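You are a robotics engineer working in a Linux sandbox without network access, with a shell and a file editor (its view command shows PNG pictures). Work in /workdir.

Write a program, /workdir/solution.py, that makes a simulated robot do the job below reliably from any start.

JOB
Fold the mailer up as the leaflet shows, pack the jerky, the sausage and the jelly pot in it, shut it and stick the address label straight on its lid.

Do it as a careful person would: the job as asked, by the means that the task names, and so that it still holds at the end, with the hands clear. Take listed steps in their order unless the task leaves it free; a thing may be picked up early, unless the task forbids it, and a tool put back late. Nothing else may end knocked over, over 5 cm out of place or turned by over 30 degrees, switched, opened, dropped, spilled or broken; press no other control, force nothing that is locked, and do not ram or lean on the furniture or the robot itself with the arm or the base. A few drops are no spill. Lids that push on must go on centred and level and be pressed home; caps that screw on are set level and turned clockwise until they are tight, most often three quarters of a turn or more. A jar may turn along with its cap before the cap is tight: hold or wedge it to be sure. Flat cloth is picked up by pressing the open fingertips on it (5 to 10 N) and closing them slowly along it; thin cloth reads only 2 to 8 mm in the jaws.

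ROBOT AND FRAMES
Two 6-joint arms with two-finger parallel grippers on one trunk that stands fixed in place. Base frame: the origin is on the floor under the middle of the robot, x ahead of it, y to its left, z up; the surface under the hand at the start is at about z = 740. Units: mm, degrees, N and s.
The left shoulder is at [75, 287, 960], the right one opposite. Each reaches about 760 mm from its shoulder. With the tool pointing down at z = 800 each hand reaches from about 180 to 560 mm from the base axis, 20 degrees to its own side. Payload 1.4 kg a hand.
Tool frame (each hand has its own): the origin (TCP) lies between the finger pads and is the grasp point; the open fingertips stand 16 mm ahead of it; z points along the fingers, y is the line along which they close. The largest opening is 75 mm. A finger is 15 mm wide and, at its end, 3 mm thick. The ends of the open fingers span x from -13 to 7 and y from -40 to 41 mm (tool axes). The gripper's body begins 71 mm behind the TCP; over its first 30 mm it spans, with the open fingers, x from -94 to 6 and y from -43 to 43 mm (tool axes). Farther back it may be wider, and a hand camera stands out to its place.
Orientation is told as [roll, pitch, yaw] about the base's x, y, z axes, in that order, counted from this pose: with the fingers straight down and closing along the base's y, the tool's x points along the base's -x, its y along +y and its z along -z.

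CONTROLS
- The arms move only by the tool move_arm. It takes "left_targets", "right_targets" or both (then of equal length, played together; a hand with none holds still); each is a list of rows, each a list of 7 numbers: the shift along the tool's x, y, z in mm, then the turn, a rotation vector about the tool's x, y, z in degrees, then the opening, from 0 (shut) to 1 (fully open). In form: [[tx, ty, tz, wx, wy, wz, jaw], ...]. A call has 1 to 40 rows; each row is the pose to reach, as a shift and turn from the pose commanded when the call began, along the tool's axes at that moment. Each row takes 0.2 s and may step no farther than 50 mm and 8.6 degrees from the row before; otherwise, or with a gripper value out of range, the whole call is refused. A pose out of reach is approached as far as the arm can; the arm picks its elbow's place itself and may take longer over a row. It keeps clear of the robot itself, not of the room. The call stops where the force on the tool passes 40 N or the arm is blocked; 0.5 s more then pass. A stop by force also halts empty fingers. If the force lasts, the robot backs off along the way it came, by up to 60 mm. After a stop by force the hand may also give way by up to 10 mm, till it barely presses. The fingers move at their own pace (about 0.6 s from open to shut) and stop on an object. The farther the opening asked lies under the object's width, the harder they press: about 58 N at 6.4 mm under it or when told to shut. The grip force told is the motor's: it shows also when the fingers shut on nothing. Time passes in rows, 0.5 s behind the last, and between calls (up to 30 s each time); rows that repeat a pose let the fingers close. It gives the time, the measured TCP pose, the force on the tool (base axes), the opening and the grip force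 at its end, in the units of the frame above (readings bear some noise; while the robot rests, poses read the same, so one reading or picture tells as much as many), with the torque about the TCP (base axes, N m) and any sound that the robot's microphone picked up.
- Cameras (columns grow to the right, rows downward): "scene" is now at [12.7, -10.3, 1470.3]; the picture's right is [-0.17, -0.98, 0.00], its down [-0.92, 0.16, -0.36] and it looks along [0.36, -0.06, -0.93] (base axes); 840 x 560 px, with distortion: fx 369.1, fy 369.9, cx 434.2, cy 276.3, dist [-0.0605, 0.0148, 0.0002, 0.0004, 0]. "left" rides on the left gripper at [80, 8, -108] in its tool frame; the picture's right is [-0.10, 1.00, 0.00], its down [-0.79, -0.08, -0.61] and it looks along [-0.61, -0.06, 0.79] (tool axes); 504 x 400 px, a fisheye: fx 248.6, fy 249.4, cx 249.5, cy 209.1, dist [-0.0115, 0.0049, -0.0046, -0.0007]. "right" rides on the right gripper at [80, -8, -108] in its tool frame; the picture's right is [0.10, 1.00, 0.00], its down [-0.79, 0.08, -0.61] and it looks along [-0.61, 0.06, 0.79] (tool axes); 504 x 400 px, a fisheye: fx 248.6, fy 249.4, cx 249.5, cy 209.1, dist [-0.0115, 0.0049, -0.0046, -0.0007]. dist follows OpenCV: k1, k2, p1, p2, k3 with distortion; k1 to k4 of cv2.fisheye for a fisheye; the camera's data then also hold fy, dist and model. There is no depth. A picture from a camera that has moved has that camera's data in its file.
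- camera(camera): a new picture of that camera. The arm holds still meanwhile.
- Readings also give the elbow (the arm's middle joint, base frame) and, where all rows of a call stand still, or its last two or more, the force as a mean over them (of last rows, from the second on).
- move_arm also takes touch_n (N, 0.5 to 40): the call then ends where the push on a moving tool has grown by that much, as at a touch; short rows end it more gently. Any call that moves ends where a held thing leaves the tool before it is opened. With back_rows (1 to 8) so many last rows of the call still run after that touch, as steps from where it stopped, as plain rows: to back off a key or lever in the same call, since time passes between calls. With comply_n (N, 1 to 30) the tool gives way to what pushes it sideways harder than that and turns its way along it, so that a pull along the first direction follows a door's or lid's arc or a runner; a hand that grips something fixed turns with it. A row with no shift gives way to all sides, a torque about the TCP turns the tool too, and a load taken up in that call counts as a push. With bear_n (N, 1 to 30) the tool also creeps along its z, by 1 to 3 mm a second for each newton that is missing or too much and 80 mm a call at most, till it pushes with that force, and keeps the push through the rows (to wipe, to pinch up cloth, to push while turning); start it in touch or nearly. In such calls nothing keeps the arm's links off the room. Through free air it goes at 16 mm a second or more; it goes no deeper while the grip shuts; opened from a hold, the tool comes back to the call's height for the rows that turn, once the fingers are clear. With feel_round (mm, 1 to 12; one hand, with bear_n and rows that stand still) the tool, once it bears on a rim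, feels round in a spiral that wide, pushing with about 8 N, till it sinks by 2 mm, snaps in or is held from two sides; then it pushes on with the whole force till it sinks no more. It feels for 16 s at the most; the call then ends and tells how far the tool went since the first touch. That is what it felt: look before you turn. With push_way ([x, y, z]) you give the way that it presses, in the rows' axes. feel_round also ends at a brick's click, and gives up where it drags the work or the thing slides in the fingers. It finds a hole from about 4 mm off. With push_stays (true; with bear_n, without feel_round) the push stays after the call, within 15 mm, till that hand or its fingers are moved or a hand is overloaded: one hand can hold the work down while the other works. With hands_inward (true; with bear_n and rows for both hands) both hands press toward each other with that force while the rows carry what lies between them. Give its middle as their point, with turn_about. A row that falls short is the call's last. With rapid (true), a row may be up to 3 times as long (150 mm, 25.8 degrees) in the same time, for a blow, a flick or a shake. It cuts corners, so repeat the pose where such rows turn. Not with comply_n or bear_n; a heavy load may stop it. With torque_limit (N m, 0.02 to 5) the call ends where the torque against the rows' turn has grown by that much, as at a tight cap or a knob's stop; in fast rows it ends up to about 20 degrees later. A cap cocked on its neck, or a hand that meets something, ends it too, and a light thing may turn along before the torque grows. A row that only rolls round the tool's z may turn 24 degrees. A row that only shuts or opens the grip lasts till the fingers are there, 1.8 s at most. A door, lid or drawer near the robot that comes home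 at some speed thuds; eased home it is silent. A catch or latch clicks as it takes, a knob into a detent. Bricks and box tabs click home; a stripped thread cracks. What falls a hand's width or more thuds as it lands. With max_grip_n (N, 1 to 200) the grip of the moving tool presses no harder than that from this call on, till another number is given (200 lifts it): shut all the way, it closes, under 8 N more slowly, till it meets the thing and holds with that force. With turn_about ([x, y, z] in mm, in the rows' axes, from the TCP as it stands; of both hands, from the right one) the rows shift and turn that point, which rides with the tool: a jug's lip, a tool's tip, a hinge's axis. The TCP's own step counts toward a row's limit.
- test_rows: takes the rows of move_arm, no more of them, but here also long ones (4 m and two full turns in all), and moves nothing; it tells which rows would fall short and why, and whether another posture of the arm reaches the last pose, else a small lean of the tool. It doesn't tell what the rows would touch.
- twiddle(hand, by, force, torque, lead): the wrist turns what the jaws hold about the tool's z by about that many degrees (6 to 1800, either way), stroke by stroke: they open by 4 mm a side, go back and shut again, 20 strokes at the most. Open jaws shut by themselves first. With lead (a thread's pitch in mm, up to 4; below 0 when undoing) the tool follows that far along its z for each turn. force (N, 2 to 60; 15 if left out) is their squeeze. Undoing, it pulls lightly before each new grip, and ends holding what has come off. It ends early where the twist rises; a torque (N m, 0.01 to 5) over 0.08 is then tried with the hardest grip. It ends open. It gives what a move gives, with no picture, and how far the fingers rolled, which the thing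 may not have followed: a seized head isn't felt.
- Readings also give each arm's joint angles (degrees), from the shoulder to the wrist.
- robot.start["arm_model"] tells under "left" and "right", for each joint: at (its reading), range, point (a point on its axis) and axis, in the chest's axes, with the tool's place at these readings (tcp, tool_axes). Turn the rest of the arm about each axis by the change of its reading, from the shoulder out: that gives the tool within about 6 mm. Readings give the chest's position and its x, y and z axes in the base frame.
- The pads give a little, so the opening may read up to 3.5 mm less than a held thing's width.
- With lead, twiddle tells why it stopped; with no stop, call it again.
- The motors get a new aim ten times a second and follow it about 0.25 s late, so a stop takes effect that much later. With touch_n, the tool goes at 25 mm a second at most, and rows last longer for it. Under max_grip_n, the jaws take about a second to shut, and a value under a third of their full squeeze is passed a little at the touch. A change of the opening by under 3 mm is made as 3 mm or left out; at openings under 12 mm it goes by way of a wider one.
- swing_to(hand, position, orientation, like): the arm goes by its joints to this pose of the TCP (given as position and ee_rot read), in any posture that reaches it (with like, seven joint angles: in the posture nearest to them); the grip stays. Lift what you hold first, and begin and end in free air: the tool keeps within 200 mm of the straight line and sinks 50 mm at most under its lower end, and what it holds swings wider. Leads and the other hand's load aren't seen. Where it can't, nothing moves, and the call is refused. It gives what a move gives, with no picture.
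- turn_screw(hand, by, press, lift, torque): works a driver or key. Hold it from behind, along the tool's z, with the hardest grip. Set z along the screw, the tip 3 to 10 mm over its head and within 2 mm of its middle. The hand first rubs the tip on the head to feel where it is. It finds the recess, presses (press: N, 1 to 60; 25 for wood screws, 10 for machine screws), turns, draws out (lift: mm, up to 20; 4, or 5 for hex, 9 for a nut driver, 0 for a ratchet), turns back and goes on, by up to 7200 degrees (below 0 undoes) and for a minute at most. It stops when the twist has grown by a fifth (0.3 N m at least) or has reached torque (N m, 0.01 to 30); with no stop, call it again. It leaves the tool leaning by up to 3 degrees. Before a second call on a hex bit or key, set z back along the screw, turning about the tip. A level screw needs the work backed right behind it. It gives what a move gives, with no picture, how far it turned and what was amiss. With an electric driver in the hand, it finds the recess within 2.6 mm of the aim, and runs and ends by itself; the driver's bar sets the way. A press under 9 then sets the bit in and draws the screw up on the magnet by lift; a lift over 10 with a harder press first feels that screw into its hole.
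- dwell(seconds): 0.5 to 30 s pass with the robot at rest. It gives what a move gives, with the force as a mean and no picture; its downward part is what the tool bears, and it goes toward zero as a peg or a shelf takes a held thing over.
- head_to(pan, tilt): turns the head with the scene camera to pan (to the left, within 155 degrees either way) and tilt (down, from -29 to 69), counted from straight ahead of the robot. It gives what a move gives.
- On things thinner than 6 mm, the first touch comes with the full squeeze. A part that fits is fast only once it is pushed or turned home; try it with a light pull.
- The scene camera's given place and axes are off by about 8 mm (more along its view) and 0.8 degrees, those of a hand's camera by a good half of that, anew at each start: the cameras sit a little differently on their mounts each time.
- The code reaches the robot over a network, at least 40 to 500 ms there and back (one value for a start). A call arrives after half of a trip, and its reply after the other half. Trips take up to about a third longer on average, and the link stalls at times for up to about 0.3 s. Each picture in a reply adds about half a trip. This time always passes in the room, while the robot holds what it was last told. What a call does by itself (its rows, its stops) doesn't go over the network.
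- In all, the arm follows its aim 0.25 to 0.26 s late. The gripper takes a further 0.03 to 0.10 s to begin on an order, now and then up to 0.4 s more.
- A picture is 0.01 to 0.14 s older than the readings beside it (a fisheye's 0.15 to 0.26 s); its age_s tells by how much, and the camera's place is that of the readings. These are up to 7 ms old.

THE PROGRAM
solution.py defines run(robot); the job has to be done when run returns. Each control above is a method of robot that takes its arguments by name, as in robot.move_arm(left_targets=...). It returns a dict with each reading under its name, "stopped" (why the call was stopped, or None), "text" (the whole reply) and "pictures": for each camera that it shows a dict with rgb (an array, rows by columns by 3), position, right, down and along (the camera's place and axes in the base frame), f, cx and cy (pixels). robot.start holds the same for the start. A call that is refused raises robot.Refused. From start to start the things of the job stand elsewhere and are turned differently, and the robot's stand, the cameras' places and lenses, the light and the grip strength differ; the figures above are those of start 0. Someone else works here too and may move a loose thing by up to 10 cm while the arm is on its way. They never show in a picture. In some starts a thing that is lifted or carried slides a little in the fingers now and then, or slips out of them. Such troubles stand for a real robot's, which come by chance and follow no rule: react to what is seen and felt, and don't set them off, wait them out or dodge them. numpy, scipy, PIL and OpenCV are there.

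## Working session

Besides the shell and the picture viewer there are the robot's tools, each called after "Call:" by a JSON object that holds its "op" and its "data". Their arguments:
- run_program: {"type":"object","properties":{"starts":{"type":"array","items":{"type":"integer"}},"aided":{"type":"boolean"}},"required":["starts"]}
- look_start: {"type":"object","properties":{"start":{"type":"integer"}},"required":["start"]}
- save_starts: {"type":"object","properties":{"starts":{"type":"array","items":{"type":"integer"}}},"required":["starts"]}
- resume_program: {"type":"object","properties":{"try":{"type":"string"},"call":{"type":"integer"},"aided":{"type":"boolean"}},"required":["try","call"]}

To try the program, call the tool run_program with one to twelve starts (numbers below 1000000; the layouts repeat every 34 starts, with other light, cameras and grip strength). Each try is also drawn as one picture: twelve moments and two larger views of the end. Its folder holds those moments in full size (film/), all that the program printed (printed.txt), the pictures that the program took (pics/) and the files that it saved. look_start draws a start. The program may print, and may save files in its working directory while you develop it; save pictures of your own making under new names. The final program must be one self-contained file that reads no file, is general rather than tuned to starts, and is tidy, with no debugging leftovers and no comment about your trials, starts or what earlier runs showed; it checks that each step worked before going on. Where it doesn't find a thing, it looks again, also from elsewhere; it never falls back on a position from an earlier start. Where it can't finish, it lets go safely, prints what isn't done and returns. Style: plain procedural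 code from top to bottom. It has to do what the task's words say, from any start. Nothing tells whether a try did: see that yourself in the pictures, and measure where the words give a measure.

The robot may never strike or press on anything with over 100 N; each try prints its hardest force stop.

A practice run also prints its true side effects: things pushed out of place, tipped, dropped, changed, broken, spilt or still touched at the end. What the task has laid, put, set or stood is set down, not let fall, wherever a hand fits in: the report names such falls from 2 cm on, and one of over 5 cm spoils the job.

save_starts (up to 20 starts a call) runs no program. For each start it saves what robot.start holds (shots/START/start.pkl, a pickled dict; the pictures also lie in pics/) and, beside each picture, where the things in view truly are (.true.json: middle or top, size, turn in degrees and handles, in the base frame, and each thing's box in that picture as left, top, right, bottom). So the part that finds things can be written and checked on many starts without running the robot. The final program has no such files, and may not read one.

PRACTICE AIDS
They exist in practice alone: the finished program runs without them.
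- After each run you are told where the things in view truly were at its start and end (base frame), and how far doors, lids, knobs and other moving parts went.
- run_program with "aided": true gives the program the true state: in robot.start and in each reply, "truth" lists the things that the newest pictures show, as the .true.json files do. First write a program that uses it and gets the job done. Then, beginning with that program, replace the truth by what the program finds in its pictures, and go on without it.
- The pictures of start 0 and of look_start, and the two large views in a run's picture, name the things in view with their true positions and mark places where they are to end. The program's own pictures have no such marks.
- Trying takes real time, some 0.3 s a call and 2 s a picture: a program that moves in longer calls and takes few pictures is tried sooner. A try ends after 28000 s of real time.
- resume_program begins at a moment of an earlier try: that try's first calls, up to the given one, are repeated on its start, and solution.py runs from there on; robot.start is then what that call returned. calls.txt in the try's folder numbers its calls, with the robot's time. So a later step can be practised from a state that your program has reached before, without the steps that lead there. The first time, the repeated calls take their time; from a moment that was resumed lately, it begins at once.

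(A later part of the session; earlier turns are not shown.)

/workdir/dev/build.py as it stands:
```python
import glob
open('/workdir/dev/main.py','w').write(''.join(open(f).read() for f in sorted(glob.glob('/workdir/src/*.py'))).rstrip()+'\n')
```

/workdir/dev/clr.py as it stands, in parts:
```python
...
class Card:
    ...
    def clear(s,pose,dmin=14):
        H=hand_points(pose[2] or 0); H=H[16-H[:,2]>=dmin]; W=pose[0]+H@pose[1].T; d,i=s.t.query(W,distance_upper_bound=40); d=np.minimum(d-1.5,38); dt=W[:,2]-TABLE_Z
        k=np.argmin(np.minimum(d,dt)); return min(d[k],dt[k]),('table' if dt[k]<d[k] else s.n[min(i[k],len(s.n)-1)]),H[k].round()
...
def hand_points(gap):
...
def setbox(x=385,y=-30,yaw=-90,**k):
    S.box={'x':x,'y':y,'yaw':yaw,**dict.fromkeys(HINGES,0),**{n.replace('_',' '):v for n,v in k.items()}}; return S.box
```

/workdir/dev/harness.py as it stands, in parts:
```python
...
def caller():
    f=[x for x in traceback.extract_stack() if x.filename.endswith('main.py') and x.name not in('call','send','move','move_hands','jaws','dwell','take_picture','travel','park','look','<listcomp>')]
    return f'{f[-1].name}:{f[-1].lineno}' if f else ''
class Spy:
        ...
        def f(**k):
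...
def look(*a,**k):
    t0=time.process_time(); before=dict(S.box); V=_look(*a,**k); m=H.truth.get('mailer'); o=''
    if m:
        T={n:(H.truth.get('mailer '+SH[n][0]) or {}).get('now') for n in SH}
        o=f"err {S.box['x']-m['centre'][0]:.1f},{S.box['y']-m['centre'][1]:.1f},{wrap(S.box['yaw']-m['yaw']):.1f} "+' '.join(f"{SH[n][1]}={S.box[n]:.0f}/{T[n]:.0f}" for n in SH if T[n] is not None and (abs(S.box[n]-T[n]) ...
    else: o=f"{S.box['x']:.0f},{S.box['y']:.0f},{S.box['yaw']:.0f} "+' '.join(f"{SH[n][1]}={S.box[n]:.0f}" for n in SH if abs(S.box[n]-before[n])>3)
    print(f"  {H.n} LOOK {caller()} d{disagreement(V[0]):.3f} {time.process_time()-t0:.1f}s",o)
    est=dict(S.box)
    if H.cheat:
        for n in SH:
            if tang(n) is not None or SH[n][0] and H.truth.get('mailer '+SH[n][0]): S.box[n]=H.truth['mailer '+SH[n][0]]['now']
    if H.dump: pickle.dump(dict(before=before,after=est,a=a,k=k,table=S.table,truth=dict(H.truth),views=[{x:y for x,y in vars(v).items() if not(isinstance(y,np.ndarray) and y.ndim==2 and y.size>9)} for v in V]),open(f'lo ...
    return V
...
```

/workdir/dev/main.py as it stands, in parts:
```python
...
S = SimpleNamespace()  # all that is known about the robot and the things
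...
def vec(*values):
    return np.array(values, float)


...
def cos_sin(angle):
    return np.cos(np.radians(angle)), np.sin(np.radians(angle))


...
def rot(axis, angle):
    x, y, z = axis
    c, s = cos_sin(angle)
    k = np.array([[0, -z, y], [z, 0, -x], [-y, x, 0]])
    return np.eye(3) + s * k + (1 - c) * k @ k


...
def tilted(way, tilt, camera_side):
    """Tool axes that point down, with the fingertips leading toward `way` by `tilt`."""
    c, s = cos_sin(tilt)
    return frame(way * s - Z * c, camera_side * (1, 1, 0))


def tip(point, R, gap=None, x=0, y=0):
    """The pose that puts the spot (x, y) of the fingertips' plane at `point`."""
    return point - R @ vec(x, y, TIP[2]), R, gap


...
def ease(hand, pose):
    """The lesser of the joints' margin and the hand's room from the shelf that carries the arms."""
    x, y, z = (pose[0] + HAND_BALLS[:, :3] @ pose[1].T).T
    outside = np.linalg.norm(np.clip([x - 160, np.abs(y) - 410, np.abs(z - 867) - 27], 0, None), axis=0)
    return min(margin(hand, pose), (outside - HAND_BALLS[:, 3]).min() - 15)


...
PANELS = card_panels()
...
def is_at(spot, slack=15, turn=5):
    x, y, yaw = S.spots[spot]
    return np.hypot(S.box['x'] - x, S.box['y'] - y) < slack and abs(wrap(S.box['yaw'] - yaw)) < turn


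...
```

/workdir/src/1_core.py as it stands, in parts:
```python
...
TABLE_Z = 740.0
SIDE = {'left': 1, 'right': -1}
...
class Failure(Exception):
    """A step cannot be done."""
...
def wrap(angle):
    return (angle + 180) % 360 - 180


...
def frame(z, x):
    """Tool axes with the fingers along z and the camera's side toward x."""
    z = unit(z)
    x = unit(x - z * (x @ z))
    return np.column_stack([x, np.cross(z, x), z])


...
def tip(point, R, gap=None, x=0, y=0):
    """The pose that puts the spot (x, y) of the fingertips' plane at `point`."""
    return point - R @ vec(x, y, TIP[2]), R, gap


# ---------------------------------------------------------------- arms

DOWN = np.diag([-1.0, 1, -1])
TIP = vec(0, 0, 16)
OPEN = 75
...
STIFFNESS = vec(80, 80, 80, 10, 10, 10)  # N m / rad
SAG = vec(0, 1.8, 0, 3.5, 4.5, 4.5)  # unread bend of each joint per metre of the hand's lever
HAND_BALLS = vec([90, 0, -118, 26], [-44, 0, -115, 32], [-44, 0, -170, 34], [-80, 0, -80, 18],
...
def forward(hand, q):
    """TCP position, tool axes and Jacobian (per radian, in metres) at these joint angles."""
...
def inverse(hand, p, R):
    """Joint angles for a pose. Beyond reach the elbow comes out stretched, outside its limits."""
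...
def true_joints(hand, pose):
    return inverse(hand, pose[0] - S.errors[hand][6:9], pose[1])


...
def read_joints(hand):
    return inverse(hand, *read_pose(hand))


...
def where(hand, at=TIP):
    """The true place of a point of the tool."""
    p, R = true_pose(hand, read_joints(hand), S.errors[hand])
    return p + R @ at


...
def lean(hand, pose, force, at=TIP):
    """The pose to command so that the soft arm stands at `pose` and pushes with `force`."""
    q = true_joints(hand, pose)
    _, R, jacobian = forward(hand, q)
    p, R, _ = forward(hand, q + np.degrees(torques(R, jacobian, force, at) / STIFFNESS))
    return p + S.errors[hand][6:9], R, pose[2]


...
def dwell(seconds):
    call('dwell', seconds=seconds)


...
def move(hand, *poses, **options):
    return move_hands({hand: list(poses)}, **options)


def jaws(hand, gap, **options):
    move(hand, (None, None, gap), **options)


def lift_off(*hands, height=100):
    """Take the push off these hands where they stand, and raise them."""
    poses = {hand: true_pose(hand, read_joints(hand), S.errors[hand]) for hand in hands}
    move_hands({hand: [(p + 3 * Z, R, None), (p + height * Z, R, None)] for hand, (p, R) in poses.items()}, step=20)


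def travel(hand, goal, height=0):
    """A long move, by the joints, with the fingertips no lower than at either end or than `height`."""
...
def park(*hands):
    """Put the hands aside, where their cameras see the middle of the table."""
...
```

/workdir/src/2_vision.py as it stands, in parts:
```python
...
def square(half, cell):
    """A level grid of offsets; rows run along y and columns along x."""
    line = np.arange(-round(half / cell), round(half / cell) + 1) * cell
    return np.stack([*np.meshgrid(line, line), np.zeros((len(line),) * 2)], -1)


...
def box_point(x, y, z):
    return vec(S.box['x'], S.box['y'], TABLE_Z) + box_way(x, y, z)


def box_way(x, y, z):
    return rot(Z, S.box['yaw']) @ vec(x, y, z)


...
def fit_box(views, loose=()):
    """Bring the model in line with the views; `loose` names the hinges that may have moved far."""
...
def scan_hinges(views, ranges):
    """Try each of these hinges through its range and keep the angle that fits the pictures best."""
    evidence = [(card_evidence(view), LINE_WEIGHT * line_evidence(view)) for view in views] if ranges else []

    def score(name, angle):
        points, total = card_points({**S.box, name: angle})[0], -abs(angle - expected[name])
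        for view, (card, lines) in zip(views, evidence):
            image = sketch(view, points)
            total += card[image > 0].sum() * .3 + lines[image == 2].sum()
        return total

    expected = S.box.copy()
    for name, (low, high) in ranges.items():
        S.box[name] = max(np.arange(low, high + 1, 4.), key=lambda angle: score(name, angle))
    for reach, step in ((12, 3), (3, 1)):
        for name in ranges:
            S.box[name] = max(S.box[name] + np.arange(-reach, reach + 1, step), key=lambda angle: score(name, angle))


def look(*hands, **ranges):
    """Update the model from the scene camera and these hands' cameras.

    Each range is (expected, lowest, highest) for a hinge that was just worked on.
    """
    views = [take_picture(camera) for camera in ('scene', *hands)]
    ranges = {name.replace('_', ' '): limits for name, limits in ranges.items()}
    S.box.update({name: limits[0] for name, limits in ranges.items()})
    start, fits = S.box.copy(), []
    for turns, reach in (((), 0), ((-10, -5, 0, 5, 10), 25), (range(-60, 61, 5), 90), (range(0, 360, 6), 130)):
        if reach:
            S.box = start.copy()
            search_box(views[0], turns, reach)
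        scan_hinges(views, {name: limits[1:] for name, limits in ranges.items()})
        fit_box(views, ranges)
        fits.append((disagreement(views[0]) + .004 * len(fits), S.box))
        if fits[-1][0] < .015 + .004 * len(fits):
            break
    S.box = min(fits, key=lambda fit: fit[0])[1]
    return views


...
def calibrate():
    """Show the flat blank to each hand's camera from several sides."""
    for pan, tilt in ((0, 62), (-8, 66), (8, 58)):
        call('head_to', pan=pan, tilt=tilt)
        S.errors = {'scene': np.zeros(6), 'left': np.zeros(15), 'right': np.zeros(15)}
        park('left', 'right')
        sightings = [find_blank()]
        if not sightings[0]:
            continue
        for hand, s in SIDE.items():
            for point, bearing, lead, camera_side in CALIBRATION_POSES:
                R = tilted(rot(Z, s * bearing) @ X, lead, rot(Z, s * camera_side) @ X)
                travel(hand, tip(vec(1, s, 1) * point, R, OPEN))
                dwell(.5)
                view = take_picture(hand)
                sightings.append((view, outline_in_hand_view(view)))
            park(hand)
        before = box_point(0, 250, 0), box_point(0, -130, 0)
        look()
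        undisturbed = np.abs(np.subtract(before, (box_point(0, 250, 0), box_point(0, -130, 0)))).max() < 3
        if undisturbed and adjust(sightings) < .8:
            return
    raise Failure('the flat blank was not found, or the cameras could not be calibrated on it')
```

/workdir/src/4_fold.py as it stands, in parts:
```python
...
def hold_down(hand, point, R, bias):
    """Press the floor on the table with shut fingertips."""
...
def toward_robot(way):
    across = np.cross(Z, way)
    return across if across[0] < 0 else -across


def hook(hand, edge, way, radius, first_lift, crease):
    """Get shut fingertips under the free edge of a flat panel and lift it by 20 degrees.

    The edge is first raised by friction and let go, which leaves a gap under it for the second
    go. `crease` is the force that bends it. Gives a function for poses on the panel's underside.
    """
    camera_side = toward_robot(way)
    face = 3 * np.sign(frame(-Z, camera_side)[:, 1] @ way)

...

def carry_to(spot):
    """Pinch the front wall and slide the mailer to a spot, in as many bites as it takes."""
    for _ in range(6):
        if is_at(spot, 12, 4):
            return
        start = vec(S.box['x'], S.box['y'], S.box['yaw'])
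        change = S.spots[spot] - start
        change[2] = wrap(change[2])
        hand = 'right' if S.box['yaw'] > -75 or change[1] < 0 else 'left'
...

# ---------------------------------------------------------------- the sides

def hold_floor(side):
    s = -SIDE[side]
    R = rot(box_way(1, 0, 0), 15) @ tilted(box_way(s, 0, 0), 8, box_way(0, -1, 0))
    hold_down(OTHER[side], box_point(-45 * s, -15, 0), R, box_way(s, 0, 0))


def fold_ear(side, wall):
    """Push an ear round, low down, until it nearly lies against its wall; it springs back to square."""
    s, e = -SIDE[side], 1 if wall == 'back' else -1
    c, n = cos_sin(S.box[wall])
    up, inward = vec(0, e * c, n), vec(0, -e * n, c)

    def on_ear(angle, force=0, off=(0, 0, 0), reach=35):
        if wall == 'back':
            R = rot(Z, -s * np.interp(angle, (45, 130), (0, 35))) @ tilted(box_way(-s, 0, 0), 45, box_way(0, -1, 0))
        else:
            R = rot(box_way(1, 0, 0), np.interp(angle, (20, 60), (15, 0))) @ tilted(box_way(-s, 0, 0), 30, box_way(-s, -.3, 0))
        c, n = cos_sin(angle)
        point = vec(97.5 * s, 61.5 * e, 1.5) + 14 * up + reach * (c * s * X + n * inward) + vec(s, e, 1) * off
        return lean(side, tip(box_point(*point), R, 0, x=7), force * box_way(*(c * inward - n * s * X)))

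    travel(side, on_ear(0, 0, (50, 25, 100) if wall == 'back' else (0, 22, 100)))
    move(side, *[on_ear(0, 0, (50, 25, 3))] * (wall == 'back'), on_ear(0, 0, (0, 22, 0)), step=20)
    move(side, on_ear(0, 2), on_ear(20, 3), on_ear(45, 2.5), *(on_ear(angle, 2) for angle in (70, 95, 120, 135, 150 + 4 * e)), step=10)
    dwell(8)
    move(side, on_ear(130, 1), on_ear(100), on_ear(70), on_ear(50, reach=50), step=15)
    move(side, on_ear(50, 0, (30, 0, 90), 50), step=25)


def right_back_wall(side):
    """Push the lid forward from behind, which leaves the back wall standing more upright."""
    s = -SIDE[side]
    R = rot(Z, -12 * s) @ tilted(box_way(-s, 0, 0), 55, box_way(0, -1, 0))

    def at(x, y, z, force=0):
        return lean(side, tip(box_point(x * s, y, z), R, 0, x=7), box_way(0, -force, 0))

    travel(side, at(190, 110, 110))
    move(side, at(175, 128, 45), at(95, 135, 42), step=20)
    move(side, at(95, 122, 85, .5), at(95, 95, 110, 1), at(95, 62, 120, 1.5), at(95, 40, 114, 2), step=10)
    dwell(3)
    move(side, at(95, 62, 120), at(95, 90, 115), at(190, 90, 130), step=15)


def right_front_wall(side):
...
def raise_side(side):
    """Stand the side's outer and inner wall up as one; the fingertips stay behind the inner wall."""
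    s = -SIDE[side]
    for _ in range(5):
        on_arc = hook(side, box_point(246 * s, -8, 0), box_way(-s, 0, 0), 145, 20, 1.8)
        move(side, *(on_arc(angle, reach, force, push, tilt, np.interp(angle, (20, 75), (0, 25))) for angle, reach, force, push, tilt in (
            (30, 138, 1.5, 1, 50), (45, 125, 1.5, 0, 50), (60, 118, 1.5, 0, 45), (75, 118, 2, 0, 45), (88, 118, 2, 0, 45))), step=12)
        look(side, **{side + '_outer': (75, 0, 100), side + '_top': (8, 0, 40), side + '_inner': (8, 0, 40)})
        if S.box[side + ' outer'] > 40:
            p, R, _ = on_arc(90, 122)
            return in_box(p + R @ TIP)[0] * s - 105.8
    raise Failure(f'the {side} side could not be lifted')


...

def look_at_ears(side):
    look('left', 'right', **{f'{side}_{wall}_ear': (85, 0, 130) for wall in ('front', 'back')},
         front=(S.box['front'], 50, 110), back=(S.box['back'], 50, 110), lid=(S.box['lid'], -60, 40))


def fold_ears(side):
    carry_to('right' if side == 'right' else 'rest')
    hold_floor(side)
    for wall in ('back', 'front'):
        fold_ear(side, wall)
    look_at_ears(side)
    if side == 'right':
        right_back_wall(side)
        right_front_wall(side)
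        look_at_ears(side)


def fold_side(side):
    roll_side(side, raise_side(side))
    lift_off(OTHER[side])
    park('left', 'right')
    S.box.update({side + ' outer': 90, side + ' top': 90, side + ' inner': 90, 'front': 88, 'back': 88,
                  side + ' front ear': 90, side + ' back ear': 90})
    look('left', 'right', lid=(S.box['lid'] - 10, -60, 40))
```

```bash
cd /workdir/dev && cat > t17.py <<'EOF'
from clr import *
W={'front':87,'back':80}
def pose(wall,a,psi,tau,phi,s=1,reach=42,h=12,off=(0,0,0)):
    e=1 if wall=='back' else -1
    c,n=cos_sin(W[wall]); up,inward=vec(0,e*c,n),vec(0,-e*n,c); c,n=cos_sin(a)
    p=vec(97.5*s,61.5*e,1.5)+h*up+reach*(c*s*X+n*inward)-6*(c*inward-n*s*X)+vec(s,1,1)*off
    m=vec(s,1,1); R=tilted(-box_way(*(m*(rot(Z,psi)@X))),tau,box_way(*(m*(rot(Z,phi)@X))))
    return tip(box_point(*p),R,0)
def holder():
    R = rot(box_way(1, 0, 0), 15) @ tilted(box_way(1, 0, 0), 8, box_way(0, -1, 0)); p,R,_=tip(box_point(-45,-15,3),R); return cKDTree(p+hand_points(0)@R.T)
def ev(wall,other,tab,angles=(-35,-13,0,20,45,70,90,110,130,148)):
    print(wall,tab)
    for a in angles:
        o=[np.interp(a,tab[0],t) for t in tab[1:]]; k={'right_front_ear':other,'right_back_ear':other,'right_'+wall+'_ear':max(a,-13)}
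        C=Card(setbox(front=87,back=80,lid=-30,**k)); es=[]
        for h,s,y in(('right',1,180),('left',-1,-30),('left',-1,45),('right',1,-30)): S.box['y']=y; es.append(ease(h,pose(wall,a,*o,s=s)))
        P=pose(wall,a,*o); E=Card(S.box,[n for n in PANELS if n!='right '+wall+' ear']); O=Card(S.box,['right '+wall+' ear'])
        print(f"  {a:4d} ease {min(es):.0f} ear@8 {E.clear(P,8)[0]:.1f} @20 {E.clear(P,20)[0]:.1f} @40 {E.clear(P,40)[0]:.1f} other",'%.1f %s %s'%O.clear(P,20),f"holder {holder().query(P[0]+hand_points(0)@P[1].T)[0].min():.0f}")
if __name__=='__main__':
    ev('front',90,((-35,0,45,90,148),(-60,-55,-35,-10,12),(38,40,46,48,44),(-45,-35,-55,-55,-20)))
    ev('back',-13,((-35,30,90,148),(12,10,-15,-35),(57,57,50,42),(-80,-75,-90,-125)))
    ev('back',-13,((-35,30,90,148),(12,10,-15,-20),(57,57,50,44),(-80,-75,-60,-15)))
EOF
python t17.py
```

```text
front ((-35, 0, 45, 90, 148), (-60, -55, -35, -10, 12), (38, 40, 46, 48, 44), (-45, -35, -55, -55, -20))
   -35 ease -1 ear@8 13.1 @20 16.8 @40 16.8 other 21.8 table [ 8.  6. -4.] holder 93
   -13 ease 9 ear@8 2.5 @20 4.0 @40 5.2 other 21.9 table [ 8.  6. -4.] holder 97
     0 ease 10 ear@8 2.4 @20 3.8 @40 5.3 other 22.1 table [ 8.  6. -4.] holder 98
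    20 ease 14 ear@8 0.1 @20 0.1 @40 4.9 other 20.5 right outer [ 8. -6. -4.] holder 99
    45 ease 23 ear@8 1.1 @20 2.8 @40 10.1 other 18.5 right outer [ 8. -6. -4.] holder 119
    70 ease 36 ear@8 3.4 @20 7.0 @40 16.0 other 18.6 right outer [ 8. -6. -4.] holder 119
    90 ease 42 ear@8 6.1 @20 12.1 @40 21.7 other 18.4 right back ear [-21.   4.  -4.] holder 110
   110 ease 43 ear@8 6.4 @20 12.7 @40 21.6 other 5.0 right back ear [-31.  -5. -16.] holder 84
   130 ease 43 ear@8 5.8 @20 11.5 @40 19.2 other 1.6 right back ear [-39. -13. -36.] holder 63
   148 ease 44 ear@8 4.2 @20 8.5 @40 14.0 other 6.0 right back ear [-30. -21. -48.] holder 49
back ((-35, 30, 90, 148), (12, 10, -15, -35), (57, 57, 50, 42), (-80, -75, -90, -125))
   -35 ease 12 ear@8 3.9 @20 3.9 @40 3.9 other 3.9 table [-94. -60. -71.] holder 169
   -13 ease 16 ear@8 -0.8 @20 -0.8 @40 7.7 other 7.7 table [  6. -60. -71.] holder 172
     0 ease 20 ear@8 -0.5 @20 0.2 @40 9.3 other 9.3 table [  6. -60. -71.] holder 171
    20 ease 25 ear@8 -0.3 @20 2.0 @40 11.7 other 11.7 table [  6. -60. -71.] holder 167
    45 ease 33 ear@8 1.9 @20 7.1 @40 17.8 other 8.7 right wing [-84.  60. -71.] holder 157
    70 ease 36 ear@8 4.5 @20 11.0 @40 22.3 other 9.0 right wing [-94.  50. -71.] holder 142
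    90 ease 41 ear@8 6.5 @20 14.0 @40 25.6 other 13.3 right wing [-94.  40. -71.] holder 126
   110 ease 47 ear@8 7.9 @20 15.7 @40 27.3 other 13.3 right wing [-94.  40. -71.] holder 105
   130 ease 46 ear@8 6.4 @20 12.9 @40 22.3 other 10.6 right wing [-94.  40. -71.] holder 86
   148 ease 38 ear@8 4.2 @20 8.8 @40 14.8 other 6.1 right wing [-94.  40. -71.] holder 69
back ((-35, 30, 90, 148), (12, 10, -15, -20), (57, 57, 50, 44), (-80, -75, -60, -15))
   -35 ease 12 ear@8 3.9 @20 3.9 @40 3.9 other 3.9 table [-94. -60. -71.] holder 169
   -13 ease 16 ear@8 -0.8 @20 -0.8 @40 7.7 other 7.7 table [  6. -60. -71.] holder 172
     0 ease 20 ear@8 -0.5 @20 0.2 @40 9.3 other 9.3 table [  6. -60. -71.] holder 171
    20 ease 25 ear@8 -0.3 @20 2.0 @40 11.7 other 11.7 table [  6. -60. -71.] holder 167
    45 ease 33 ear@8 2.2 @20 7.1 @40 17.8 other 4.2 right wing [-94.  60. -71.] holder 157
    70 ease 36 ear@8 5.5 @20 11.8 @40 23.2 other 9.1 right wing [-94.  15. -60.] holder 142
    90 ease 41 ear@8 7.1 @20 13.9 @40 24.0 other 10.6 right wing [-94.   0. -60.] holder 120
   110 ease 46 ear@8 3.6 @20 7.9 @40 13.4 other 0.9 right wing [-94. -50. -71.] holder 86
   130 ease 49 ear@8 2.4 @20 5.4 @40 8.7 other 13.7 right wing [-44. -60. -71.] holder 59
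   148 ease 48 ear@8 3.4 @20 7.0 @40 12.7 other 13.5 right wing [-14. -60. -71.] holder 43
```

```bash
cd /workdir && python - <<'EOF'
p='src/1_core.py'; s=open(p).read()
s=s.replace('''def lift_off(*hands''','''def follow(hand, poses, limit):
    """Push something along: overshoot each pose by as much as the joints give way just then, up to `limit` N."""
    for pose in poses:
        give = inverse(hand, *S.command[hand][:2]) - read_joints(hand)
        most = 1 + np.degrees(limit * LEVERS / STIFFNESS)
        p, R, _ = forward(hand, true_joints(hand, pose) + give / max(1, np.abs(give / most).max()))
        move(hand, (p + S.errors[hand][6:9], R, pose[2]), step=15)


def lift_off(*hands''')
s=s.replace("SAG = vec(","LEVERS = vec(.5, .5, .45, .25, .18, .06)  # about the longest lever of the fingertips at each joint, m\nSAG = vec(")
s=s.replace('''    return point - R @ vec(x, y, TIP[2]), R, gap
''','''    return point - R @ vec(x, y, TIP[2]), R, gap


def against(point, normal, R):
    """The pose whose shut fingertips touch a panel's middle plane at `point`, pushing along `normal`."""
    return tip(point - normal * (1.5 + np.abs(normal @ R) @ (6.5, 3, 0)), R, 0)
''')
open(p,'w').write(s)

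p='src/2_vision.py'; s=open(p).read()
s=s.replace("""        scan_hinges(views, {name: limits[1:] for name, limits in ranges.items()})
        fit_box(views, ranges)
""","""        for _ in range(2 if ranges else 1):
            scan_hinges(views, ranges)
            fit_box(views, ranges)
""")
s=s.replace("-abs(angle - expected[name])","-abs(angle - ranges[name][0])").replace("    expected = S.box.copy()\n    for name, (low, high) in ranges.items():","    for name, (_, low, high) in ranges.items():")
s=s.replace("""        if fits[-1][0] < .015 + .004 * len(fits):""","""        if fits[-1][0] < .02 + .004 * len(fits):""")
open(p,'w').write(s)

p='src/4_fold.py'; s=open(p).read()
a=s.index("def hook("); b=s.index("def carry_to(")
s=s[:a]+'''def lifter(hand, edge, way, radius):
    """What a hand needs to swing a panel up: its free edge, the way to its hinge and how far that is."""
    camera_side = toward_robot(way)
    return SimpleNamespace(hand=hand, edge=edge, way=way, radius=radius, camera_side=camera_side, ground=0, shift=0,
                           face=3 * np.sign(frame(-Z, camera_side)[:, 1] @ way))


def at_edge(lift, ahead, height, push=0, up=0, tilt=-8, back=0):
    """Shut fingertips, flat side first, `ahead` of where the edge lay; `back` leans the hand toward the robot."""
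    R = rot(np.cross(Z, lift.camera_side), back) @ tilted(lift.way, tilt, lift.camera_side)
    pose = tip(lift.edge + ahead * lift.way + (lift.ground + height) * Z, R, 0, y=lift.face)
    return lean(lift.hand, pose, push * lift.way + up * Z)


def on_arc(lift, angle, reach, force=0, push=0, tilt=45, back=0, under=2):
    """Fingertips on the panel's underside, `reach` from its hinge; `push` is a force toward the hinge."""
    c, s = cos_sin(angle)
    return at_edge(lift, lift.shift + lift.radius - reach * c - under * s, reach * s + under * (.75 - c),
                   push * c + force * s, force * c - push * s, tilt, back)


def got_to(lift):
    offset = where(lift.hand, vec(0, lift.face, TIP[2])) - lift.edge
    return offset @ lift.way, offset[2] - lift.ground


def creep_to_edge(lift, aim):
    """The fingertips would stick on the table, so they float just over it until the edge stops them."""
    height = 1.5
    move(lift.hand, at_edge(lift, aim - 4, height + 3), at_edge(lift, aim, height), step=6)
    for _ in range(14):
        ahead, over = got_to(lift)
        if aim - ahead > 12 or ahead > 9:
            break
        height += np.clip(1 - over, -1, 1)
        aim += 3.5 * (abs(1 - over) < .7 or aim - ahead > 6)
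        move(lift.hand, at_edge(lift, ahead, height, .17 * (aim - ahead)))
    ahead = got_to(lift)[0]
    move(lift.hand, *[at_edge(lift, ahead, 0, 1.5, -2.5)] * 2, at_edge(lift, ahead, 0, 2.8, -1), step=4)
    lift.shift = np.clip(got_to(lift)[0], -8, 8)


def hook(lift, first_lift, crease):
    """Get the fingertips under the free edge of a flat panel and lift it by 20 degrees.

    The edge is first raised by friction and let go, which leaves a gap under it for the second
    go. `crease` is the force that bends it.
    """
    hand = lift.hand
    travel(hand, at_edge(lift, -18, 90))
    move(hand, at_edge(lift, -18, 15), step=25)
    move(hand, at_edge(lift, -16, 3), at_edge(lift, -16, 0, 0, -3), step=8)
    lift.ground += np.clip(got_to(lift)[1], -5, 5)
    move(hand, at_edge(lift, -16, 5))
    creep_to_edge(lift, -12)
    move(hand, *(at_edge(lift, lift.shift, first_lift + more, 2.8, 2.2) for more in (-1, 0)), step=3)
    move(hand, at_edge(lift, lift.shift - 12, first_lift + 2), step=10)
    creep_to_edge(lift, lift.shift - 10)
    firm, yielding = max(2.8, crease), 10 if crease > 3 else 20
    arc = [on_arc(lift, angle, lift.radius, 1 + crease * min(1, angle / yielding), 2.8 if angle < 5 else firm, tilt, under=0)
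           for angle, tilt in ((1, 0), (2, 10), (3, 20), (4, 30), (6, 40), (8, 45), (12, 45), (16, 45), (20, 45))]
    move(hand, *arc[:6], step=5)
    move(hand, *arc[6:], step=8)


# ---------------------------------------------------------------- front and back wall

def overbend(lift, start, end, tilt):
    """Bend a wall far over, and keep it there for a while, so that it springs back to upright."""
    angles = [*np.arange(start, end, 8), end, end, end]
    follow(lift.hand, [on_arc(lift, angle, 56, tilt=tilt) for angle in angles], 22)
    dwell(30)
    move(lift.hand, on_arc(lift, 130, 56, 4, tilt=tilt), on_arc(lift, 105, 56, 2, tilt=tilt),
         on_arc(lift, 75, 56, tilt=tilt), on_arc(lift, 25, 56, tilt=55), step=15)


def look_at_walls(**expected):
    """Look with both hands aside. Bending a wall far over also bends its ears and the lid back."""
    ranges = {'front': (0, 110), 'back': (0, 110), 'lid': (-70, 50)}
    ranges.update({f'{side} {wall} ear': (-50, 130) for side in SIDE for wall in ('front', 'back')})
    park('left', 'right')
    look('left', 'right', **{name: (expected.get(name, S.box[name]), *limits) for name, limits in ranges.items()
                             if S.box[PANELS[name][0]] > 30 or name in ('front', 'back')})


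def fold_front_wall():
    for _ in range(6):
        way = box_way(0, 1, 0)
        lift = lifter('right', box_point(25, -131, 0), way, 69)
        hold_down('left', box_point(25, 25, 0), tilted(-way, 30, toward_robot(way)), -2.5 * way)
        if S.box['front'] < 25:
            hook(lift, 4, 4.5)
            move('right', on_arc(lift, 30, 66, 4, 3), on_arc(lift, 45, 58, 4, 1),
                 *(on_arc(lift, angle, 55, 4.5) for angle in (60, 75, 85)), step=8)
            look('right', front=(75, 0, 110))
        else:
            travel('right', on_arc(lift, 45, 160))
            move('right', on_arc(lift, 8, 95), on_arc(lift, 12, 60), on_arc(lift, S.box['front'] - 10, 56), step=15)
        if S.box['front'] >= 25:
            overbend(lift, S.box['front'] + 10, 147, 45)
            S.box['front'] = 85
        move('right', on_arc(lift, 20, 110), on_arc(lift, 45, 160), step=25)
        lift_off('left')
        look_at_walls()
        if S.box['front'] > 72:
            return
    raise Failure('the front wall could not be folded up')


def fold_back_wall():
    """The lid is lifted by its flap; the fingertips then slide down it to the back wall."""
    for _ in range(6):
        way = box_way(0, -1, 0)
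        lift = lifter('left', box_point(0, 313, 0), way, 251)
        hold_down('right', box_point(0, -24, 0), tilted(-way, 10, toward_robot(way)), -2.5 * way)
        if S.box['back'] + S.box['lid'] < 30:
            hook(lift, 35, 1.3)
            move('left', on_arc(lift, 22, 240, 1.5, 1, 60), on_arc(lift, 24, 212, 1.5, 1, 70), on_arc(lift, 28, 172, 2, 1, 70),
                 on_arc(lift, 40, 160, 2, 0, 68), on_arc(lift, 55, 150, 2, 0, 66), on_arc(lift, 70, 140, 2, 0, 65), step=15)
            move('left', on_arc(lift, 68, 100, 2, 0, 65), on_arc(lift, 66, 56, 3, 1, 65), on_arc(lift, 85, 56, 5, 0, 60), step=12)
            look('left', back=(80, 0, 110), lid=(0, -40, 40))
        else:
            travel('left', on_arc(lift, 20, 290, tilt=55))
            move('left', on_arc(lift, 14, 255, tilt=62), on_arc(lift, 18, 130, tilt=65), on_arc(lift, 25, 56, tilt=58), step=20)
        if S.box['back'] >= 25:
            overbend(lift, S.box['back'] + 5, 149, 52)
            S.box.update(back=80, lid=-30)
        move('left', on_arc(lift, 20, 130, tilt=65), on_arc(lift, 20, 255, tilt=62), step=20)
        lift_off('right')
        look_at_walls()
        if S.box['back'] > 68:
            return
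    raise Failure('the back wall could not be folded up')


'''+s[b:]
s=s.replace("if S.box[PANELS[name][0]] > 30 or name in ('front', 'back')})","if name in ('front', 'back') or S.box[PANELS[name][0]] > 30})")
a=s.index("def carry_to("); b=s.index("# ---------------------------------------------------------------- the sides")
s=s[:a]+'''def carrying_poses(hand, heading, goal):
    """Poses that pinch the front wall and slide the mailer toward `goal`, as far as the hand reaches."""
    start = vec(S.box['x'], S.box['y'], S.box['yaw'])
    change = vec(*(goal[:2] - start[:2]), wrap(goal[2] - start[2]))
    along = 35 * np.sign(box_way(1, 0, 0) @ vec(-.5, SIDE[hand], 0)) * (abs(change[2]) > 25)
    poses = []
    for x, y, yaw in np.linspace(start, start + change, 13):
        p, R, _ = tip(vec(x, y, TABLE_Z) + rot(Z, yaw) @ vec(along, -63, 38), frame(-Z, rot(Z, yaw + heading) @ X))
        if min(ease(hand, (p + height * Z, R)) for height in (0, 70)) < 5:
            break
        poses.append(((p, R, None), {'x': x, 'y': y, 'yaw': yaw}))
    return hand, poses


def carry_to(spot):
    """Slide the mailer to a spot by its front wall, in as many bites as it takes."""
    for _ in range(6):
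        if is_at(spot, 12, 5):
            return
        hands = ('right', 'left') if S.box['yaw'] < -50 else ('right',)
        hand, route = max((carrying_poses(hand, heading, vec(*S.spots[spot])) for hand in hands for heading in (0, 180)),
                          key=lambda option: len(option[1]))
        if len(route) < 2:
            break
        (p, R, _), away = route[0][0], box_way(0, -7, 0)
        travel(hand, (p + away + 70 * Z, R, 60))
        move(hand, (p + away + 12 * Z, R, None), (p, R, None), step=20)
        jaws(hand, 0, max_grip_n=30)
        move(hand, *(pose for pose, _ in route[1:]), step=15)
        jaws(hand, 45, max_grip_n=200)
        lift_off(hand, height=70)
        S.box.update(route[-1][1])
        look_at_walls()
    raise Failure('the mailer could not be brought into place')


'''+s[b:]
a=s.index("def fold_ear("); b=s.index("def right_back_wall(")
s=s[:a]+'''def on_ear(side, wall, angle, off=(0, 0, 0)):
    """Fingertips low down on an ear's outer face; `off` shifts them outward, away from the floor and up."""
    s, e = -SIDE[side], 1 if wall == 'back' else -1
    (c, n), (ce, ne) = cos_sin(max(S.box[wall], 84)), cos_sin(angle)
    up, inward = vec(0, e * c, n), vec(0, -e * n, c)
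    bearing, tilt, camera = (np.interp(angle, EAR_ANGLES, values) for values in EAR_HAND[wall])
    outward, camera_side = (box_way(*(rot(Z, turn) @ X * (s, 1, 1))) for turn in (bearing, camera))
    point = vec(97.5 * s, 61.5 * e, 1.5) + 13 * up + 45 * (ce * s * X + ne * inward) + vec(s, e, 1) * off
    return against(box_point(*point), box_way(*(ce * inward - ne * s * X)), tilted(-outward, tilt, camera_side))


def fold_ear(side, wall):
    """Push an ear round until it nearly lies against its wall; it springs back to square."""
    start = np.clip(S.box[f'{side} {wall} ear'] - 22, -55, 60)
    off = (55, 8, 4) if wall == 'back' and start < 40 else (0, 0, 0)
    travel(side, on_ear(side, wall, start, np.add(off, (0, 0, 100))))
    move(side, on_ear(side, wall, start, off), on_ear(side, wall, start), step=20)
    follow(side, [on_ear(side, wall, angle) for angle in (*np.arange(start + 15, 145, 15), 152, 152)], 4)
    dwell(8)
    move(side, *(on_ear(side, wall, angle) for angle in (130, 100, 75, 55)), step=15)
    move(side, on_ear(side, wall, 55, (45, 0, 10)), on_ear(side, wall, 55, (55, 0, 100)), step=25)


'''+s[b:]
s=s.replace("def hold_floor(side):","""EAR_ANGLES = (-35, 0, 45, 90, 150)
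# At these angles of an ear: the bearing of the wrist from the fingertips, the tilt, the camera's bearing.
EAR_HAND = {'front': ((-58, -58, -42, -10, 12), (34, 39, 45, 48, 44), (-32, -35, -55, -55, -20)),
            'back': ((12, 11, 4, -15, -35), (53, 53, 53, 50, 42), (-80, -77, -78, -90, -125))}


def hold_floor(side):""")
s=s.replace('''        on_arc = hook(side, box_point(246 * s, -8, 0), box_way(-s, 0, 0), 145, 20, 1.8)
        move(side, *(on_arc(angle,''','''        lift = lifter(side, box_point(246 * s, -8, 0), box_way(-s, 0, 0), 145)
        hook(lift, 20, 1.8)
        move(side, *(on_arc(lift, angle,''').replace("p, R, _ = on_arc(90, 122)","p, R, _ = on_arc(lift, 90, 122)")
a=s.index("def look_at_ears("); b=s.index("def fold_side(")
s=s[:a]+'''def look_at_ears(side):
    look(side, **{f'{side} {wall} ear': (85, -50, 130) for wall in ('front', 'back')},
         front=(S.box['front'], 50, 110), back=(S.box['back'], 50, 110), lid=(S.box['lid'], -70, 50))


def fold_ears(side):
    carry_to('right' if side == 'right' else 'rest')
    hold_floor(side)
    for _ in range(4):
        undone = [wall for wall in ('front', 'back') if S.box[f'{side} {wall} ear'] < 78]
        if not undone:
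            break
        for wall in undone:
            fold_ear(side, wall)
        look_at_ears(side)
    else:
        raise Failure(f'the {side} ears could not be folded in')
    if S.box['front'] < 82:
        right_front_wall(side)
        look_at_ears(side)


'''+s[b:]
s=s.replace("""    park('left', 'right')
    S.box.update({side + ' outer': 90,""","""    S.box.update({side + ' outer': 90,""").replace("""    look('left', 'right', lid=(S.box['lid'] - 10, -60, 40))""","""    look_at_walls()""")
open(p,'w').write(s)
p='dev/harness.py'; s=open(p).read()
s=s.replace("n.replace(' ','_') in k))","(n.replace(' ','_') in k or n in k) and abs(T[n]-before[n])>3))").replace("'travel','park','look',","'travel','park','look','follow','lift_off',")
s=s.replace("    return f'{f[-1].name}:{f[-1].lineno}' if f else ''","    return f'{f[-1].name[:12]}:{f[-1].lineno}' if f else ''")
open(p,'w').write(s)
EOF
python dev/build.py; cd dev; cat > t18.py <<'EOF'
from clr import *
for wall,other in(('front',-13),('back',90)):
    for a,off in[(-45,(0,0,100)),(-45,(0,0,50)),(-45,(55,8,4)),(-45,(55,8,50)),(-45,(55,8,100))]+[(a,(0,0,0)) for a in(-55,-35,-13,0,20,45,70,90,110,130,152)]+[(55,(45,0,10)),(55,(55,0,100))]:
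        if wall=='back' and off[0]==0 and off[2]: continue
        k={'right_front_ear':other,'right_back_ear':other,'right_'+wall+'_ear':max(a,-20) if a!=55 else 88}
        setbox(front=87,back=80,lid=-32,**k); es=[]
        for h,y in(('right',180),('left',-30),('left',45),('right',-30)): S.box['y']=y; es.append(ease(h,on_ear(h,wall,a,off)))
        P=on_ear('right',wall,a,off); E=Card(S.box,[n for n in PANELS if n!='right '+wall+' ear']); O=Card(S.box,['right '+wall+' ear'])
        print(f"{wall} {a:4d} {off} ease {min(es):.0f} ear@0 {E.clear(P,0)[0]:.1f} @20 {E.clear(P,20)[0]:.1f} other",'%.1f %s %s'%O.clear(P,20))
EOF
python t18.py
```

```text
front  -45 (0, 0, 100) ease 1 ear@0 38.0 @20 38.0 other 38.0 right inner [-21.   4.  -4.]
front  -45 (0, 0, 50) ease -8 ear@0 17.9 @20 28.9 other 38.0 right inner [-21.   4.  -4.]
front  -45 (55, 8, 4) ease -12 ear@0 12.4 @20 26.0 other 27.5 table [ 8.  6. -4.]
front  -45 (55, 8, 50) ease -16 ear@0 31.9 @20 38.0 other 38.0 right inner [-21.   4.  -4.]
front  -45 (55, 8, 100) ease -5 ear@0 38.0 @20 38.0 other 38.0 right inner [-21.   4.  -4.]
front  -55 (0, 0, 0) ease -7 ear@0 8.1 @20 23.3 other 23.3 table [ 8.  6. -4.]
front  -35 (0, 0, 0) ease 2 ear@0 8.7 @20 15.0 other 23.8 table [ 8.  6. -4.]
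front  -13 (0, 0, 0) ease 10 ear@0 1.2 @20 4.1 other 23.5 table [ 8.  6. -4.]
front    0 (0, 0, 0) ease 10 ear@0 1.2 @20 4.3 other 23.4 table [ 8.  6. -4.]
front   20 (0, 0, 0) ease 13 ear@0 1.0 @20 1.3 other 22.1 right outer [ 8.  0. -4.]
front   45 (0, 0, 0) ease 20 ear@0 0.8 @20 3.4 other 20.3 right outer [ 8. -6. -4.]
front   70 (0, 0, 0) ease 34 ear@0 0.9 @20 7.0 other 20.0 right outer [ 8. -6. -4.]
front   90 (0, 0, 0) ease 42 ear@0 1.2 @20 11.1 other 20.0 right outer [ 8. -6. -4.]
front  110 (0, 0, 0) ease 43 ear@0 0.6 @20 11.0 other 10.4 right wing [-94. -50. -71.]
front  130 (0, 0, 0) ease 43 ear@0 0.2 @20 9.5 other 3.8 right wing [-94. -60. -71.]
front  152 (0, 0, 0) ease 44 ear@0 0.1 @20 6.5 other 14.3 front [ 10.  19. -42.]
front   55 (45, 0, 10) ease 26 ear@0 20.8 @20 33.0 other 30.0 right inner [ 8. -6. -4.]
front   55 (55, 0, 100) ease 33 ear@0 38.0 @20 38.0 other 38.0 right inner [-21.   4.  -4.]
back  -45 (55, 8, 4) ease -8 ear@0 12.1 @20 17.4 other 17.4 table [-94. -60. -71.]
back  -45 (55, 8, 50) ease -13 ear@0 30.2 @20 38.0 other 38.0 right inner [-21.   4.  -4.]
back  -45 (55, 8, 100) ease -19 ear@0 38.0 @20 38.0 other 36.9 right wing [-16.   5.  -4.]
back  -55 (0, 0, 0) ease 14 ear@0 7.7 @20 10.3 other 2.0 right wing [  6.  60. -71.]
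back  -35 (0, 0, 0) ease 15 ear@0 1.4 @20 1.4 other 9.0 right wing [-14.  60. -71.]
back  -13 (0, 0, 0) ease 20 ear@0 -1.1 @20 -1.1 other 15.1 right wing [-34.  60. -71.]
back    0 (0, 0, 0) ease 22 ear@0 -0.9 @20 0.0 other 15.6 right wing [-44.  60. -71.]
back   20 (0, 0, 0) ease 32 ear@0 -0.1 @20 2.7 other 14.2 right wing [-64.  60. -71.]
back   45 (0, 0, 0) ease 35 ear@0 -0.5 @20 7.8 other 6.2 right wing [-94.  60. -71.]
back   70 (0, 0, 0) ease 37 ear@0 0.5 @20 10.6 other 11.5 right wing [-94.  50. -71.]
back   90 (0, 0, 0) ease 41 ear@0 0.6 @20 12.5 other 16.2 right front ear [ 8.  6. -4.]
back  110 (0, 0, 0) ease 47 ear@0 0.6 @20 13.7 other 7.4 right front ear [  9.  10. -20.]
back  130 (0, 0, 0) ease 46 ear@0 1.9 @20 12.2 other 4.4 right front ear [ 10.   0. -36.]
back  152 (0, 0, 0) ease 38 ear@0 2.2 @20 8.2 other 2.0 right front ear [ 10. -19. -42.]
back   55 (45, 0, 10) ease 36 ear@0 25.0 @20 33.3 other 31.5 right inner [ 8. -6. -4.]
back   55 (55, 0, 100) ease 26 ear@0 38.0 @20 38.0 other 38.0 right inner [-21.   4.  -4.]
```

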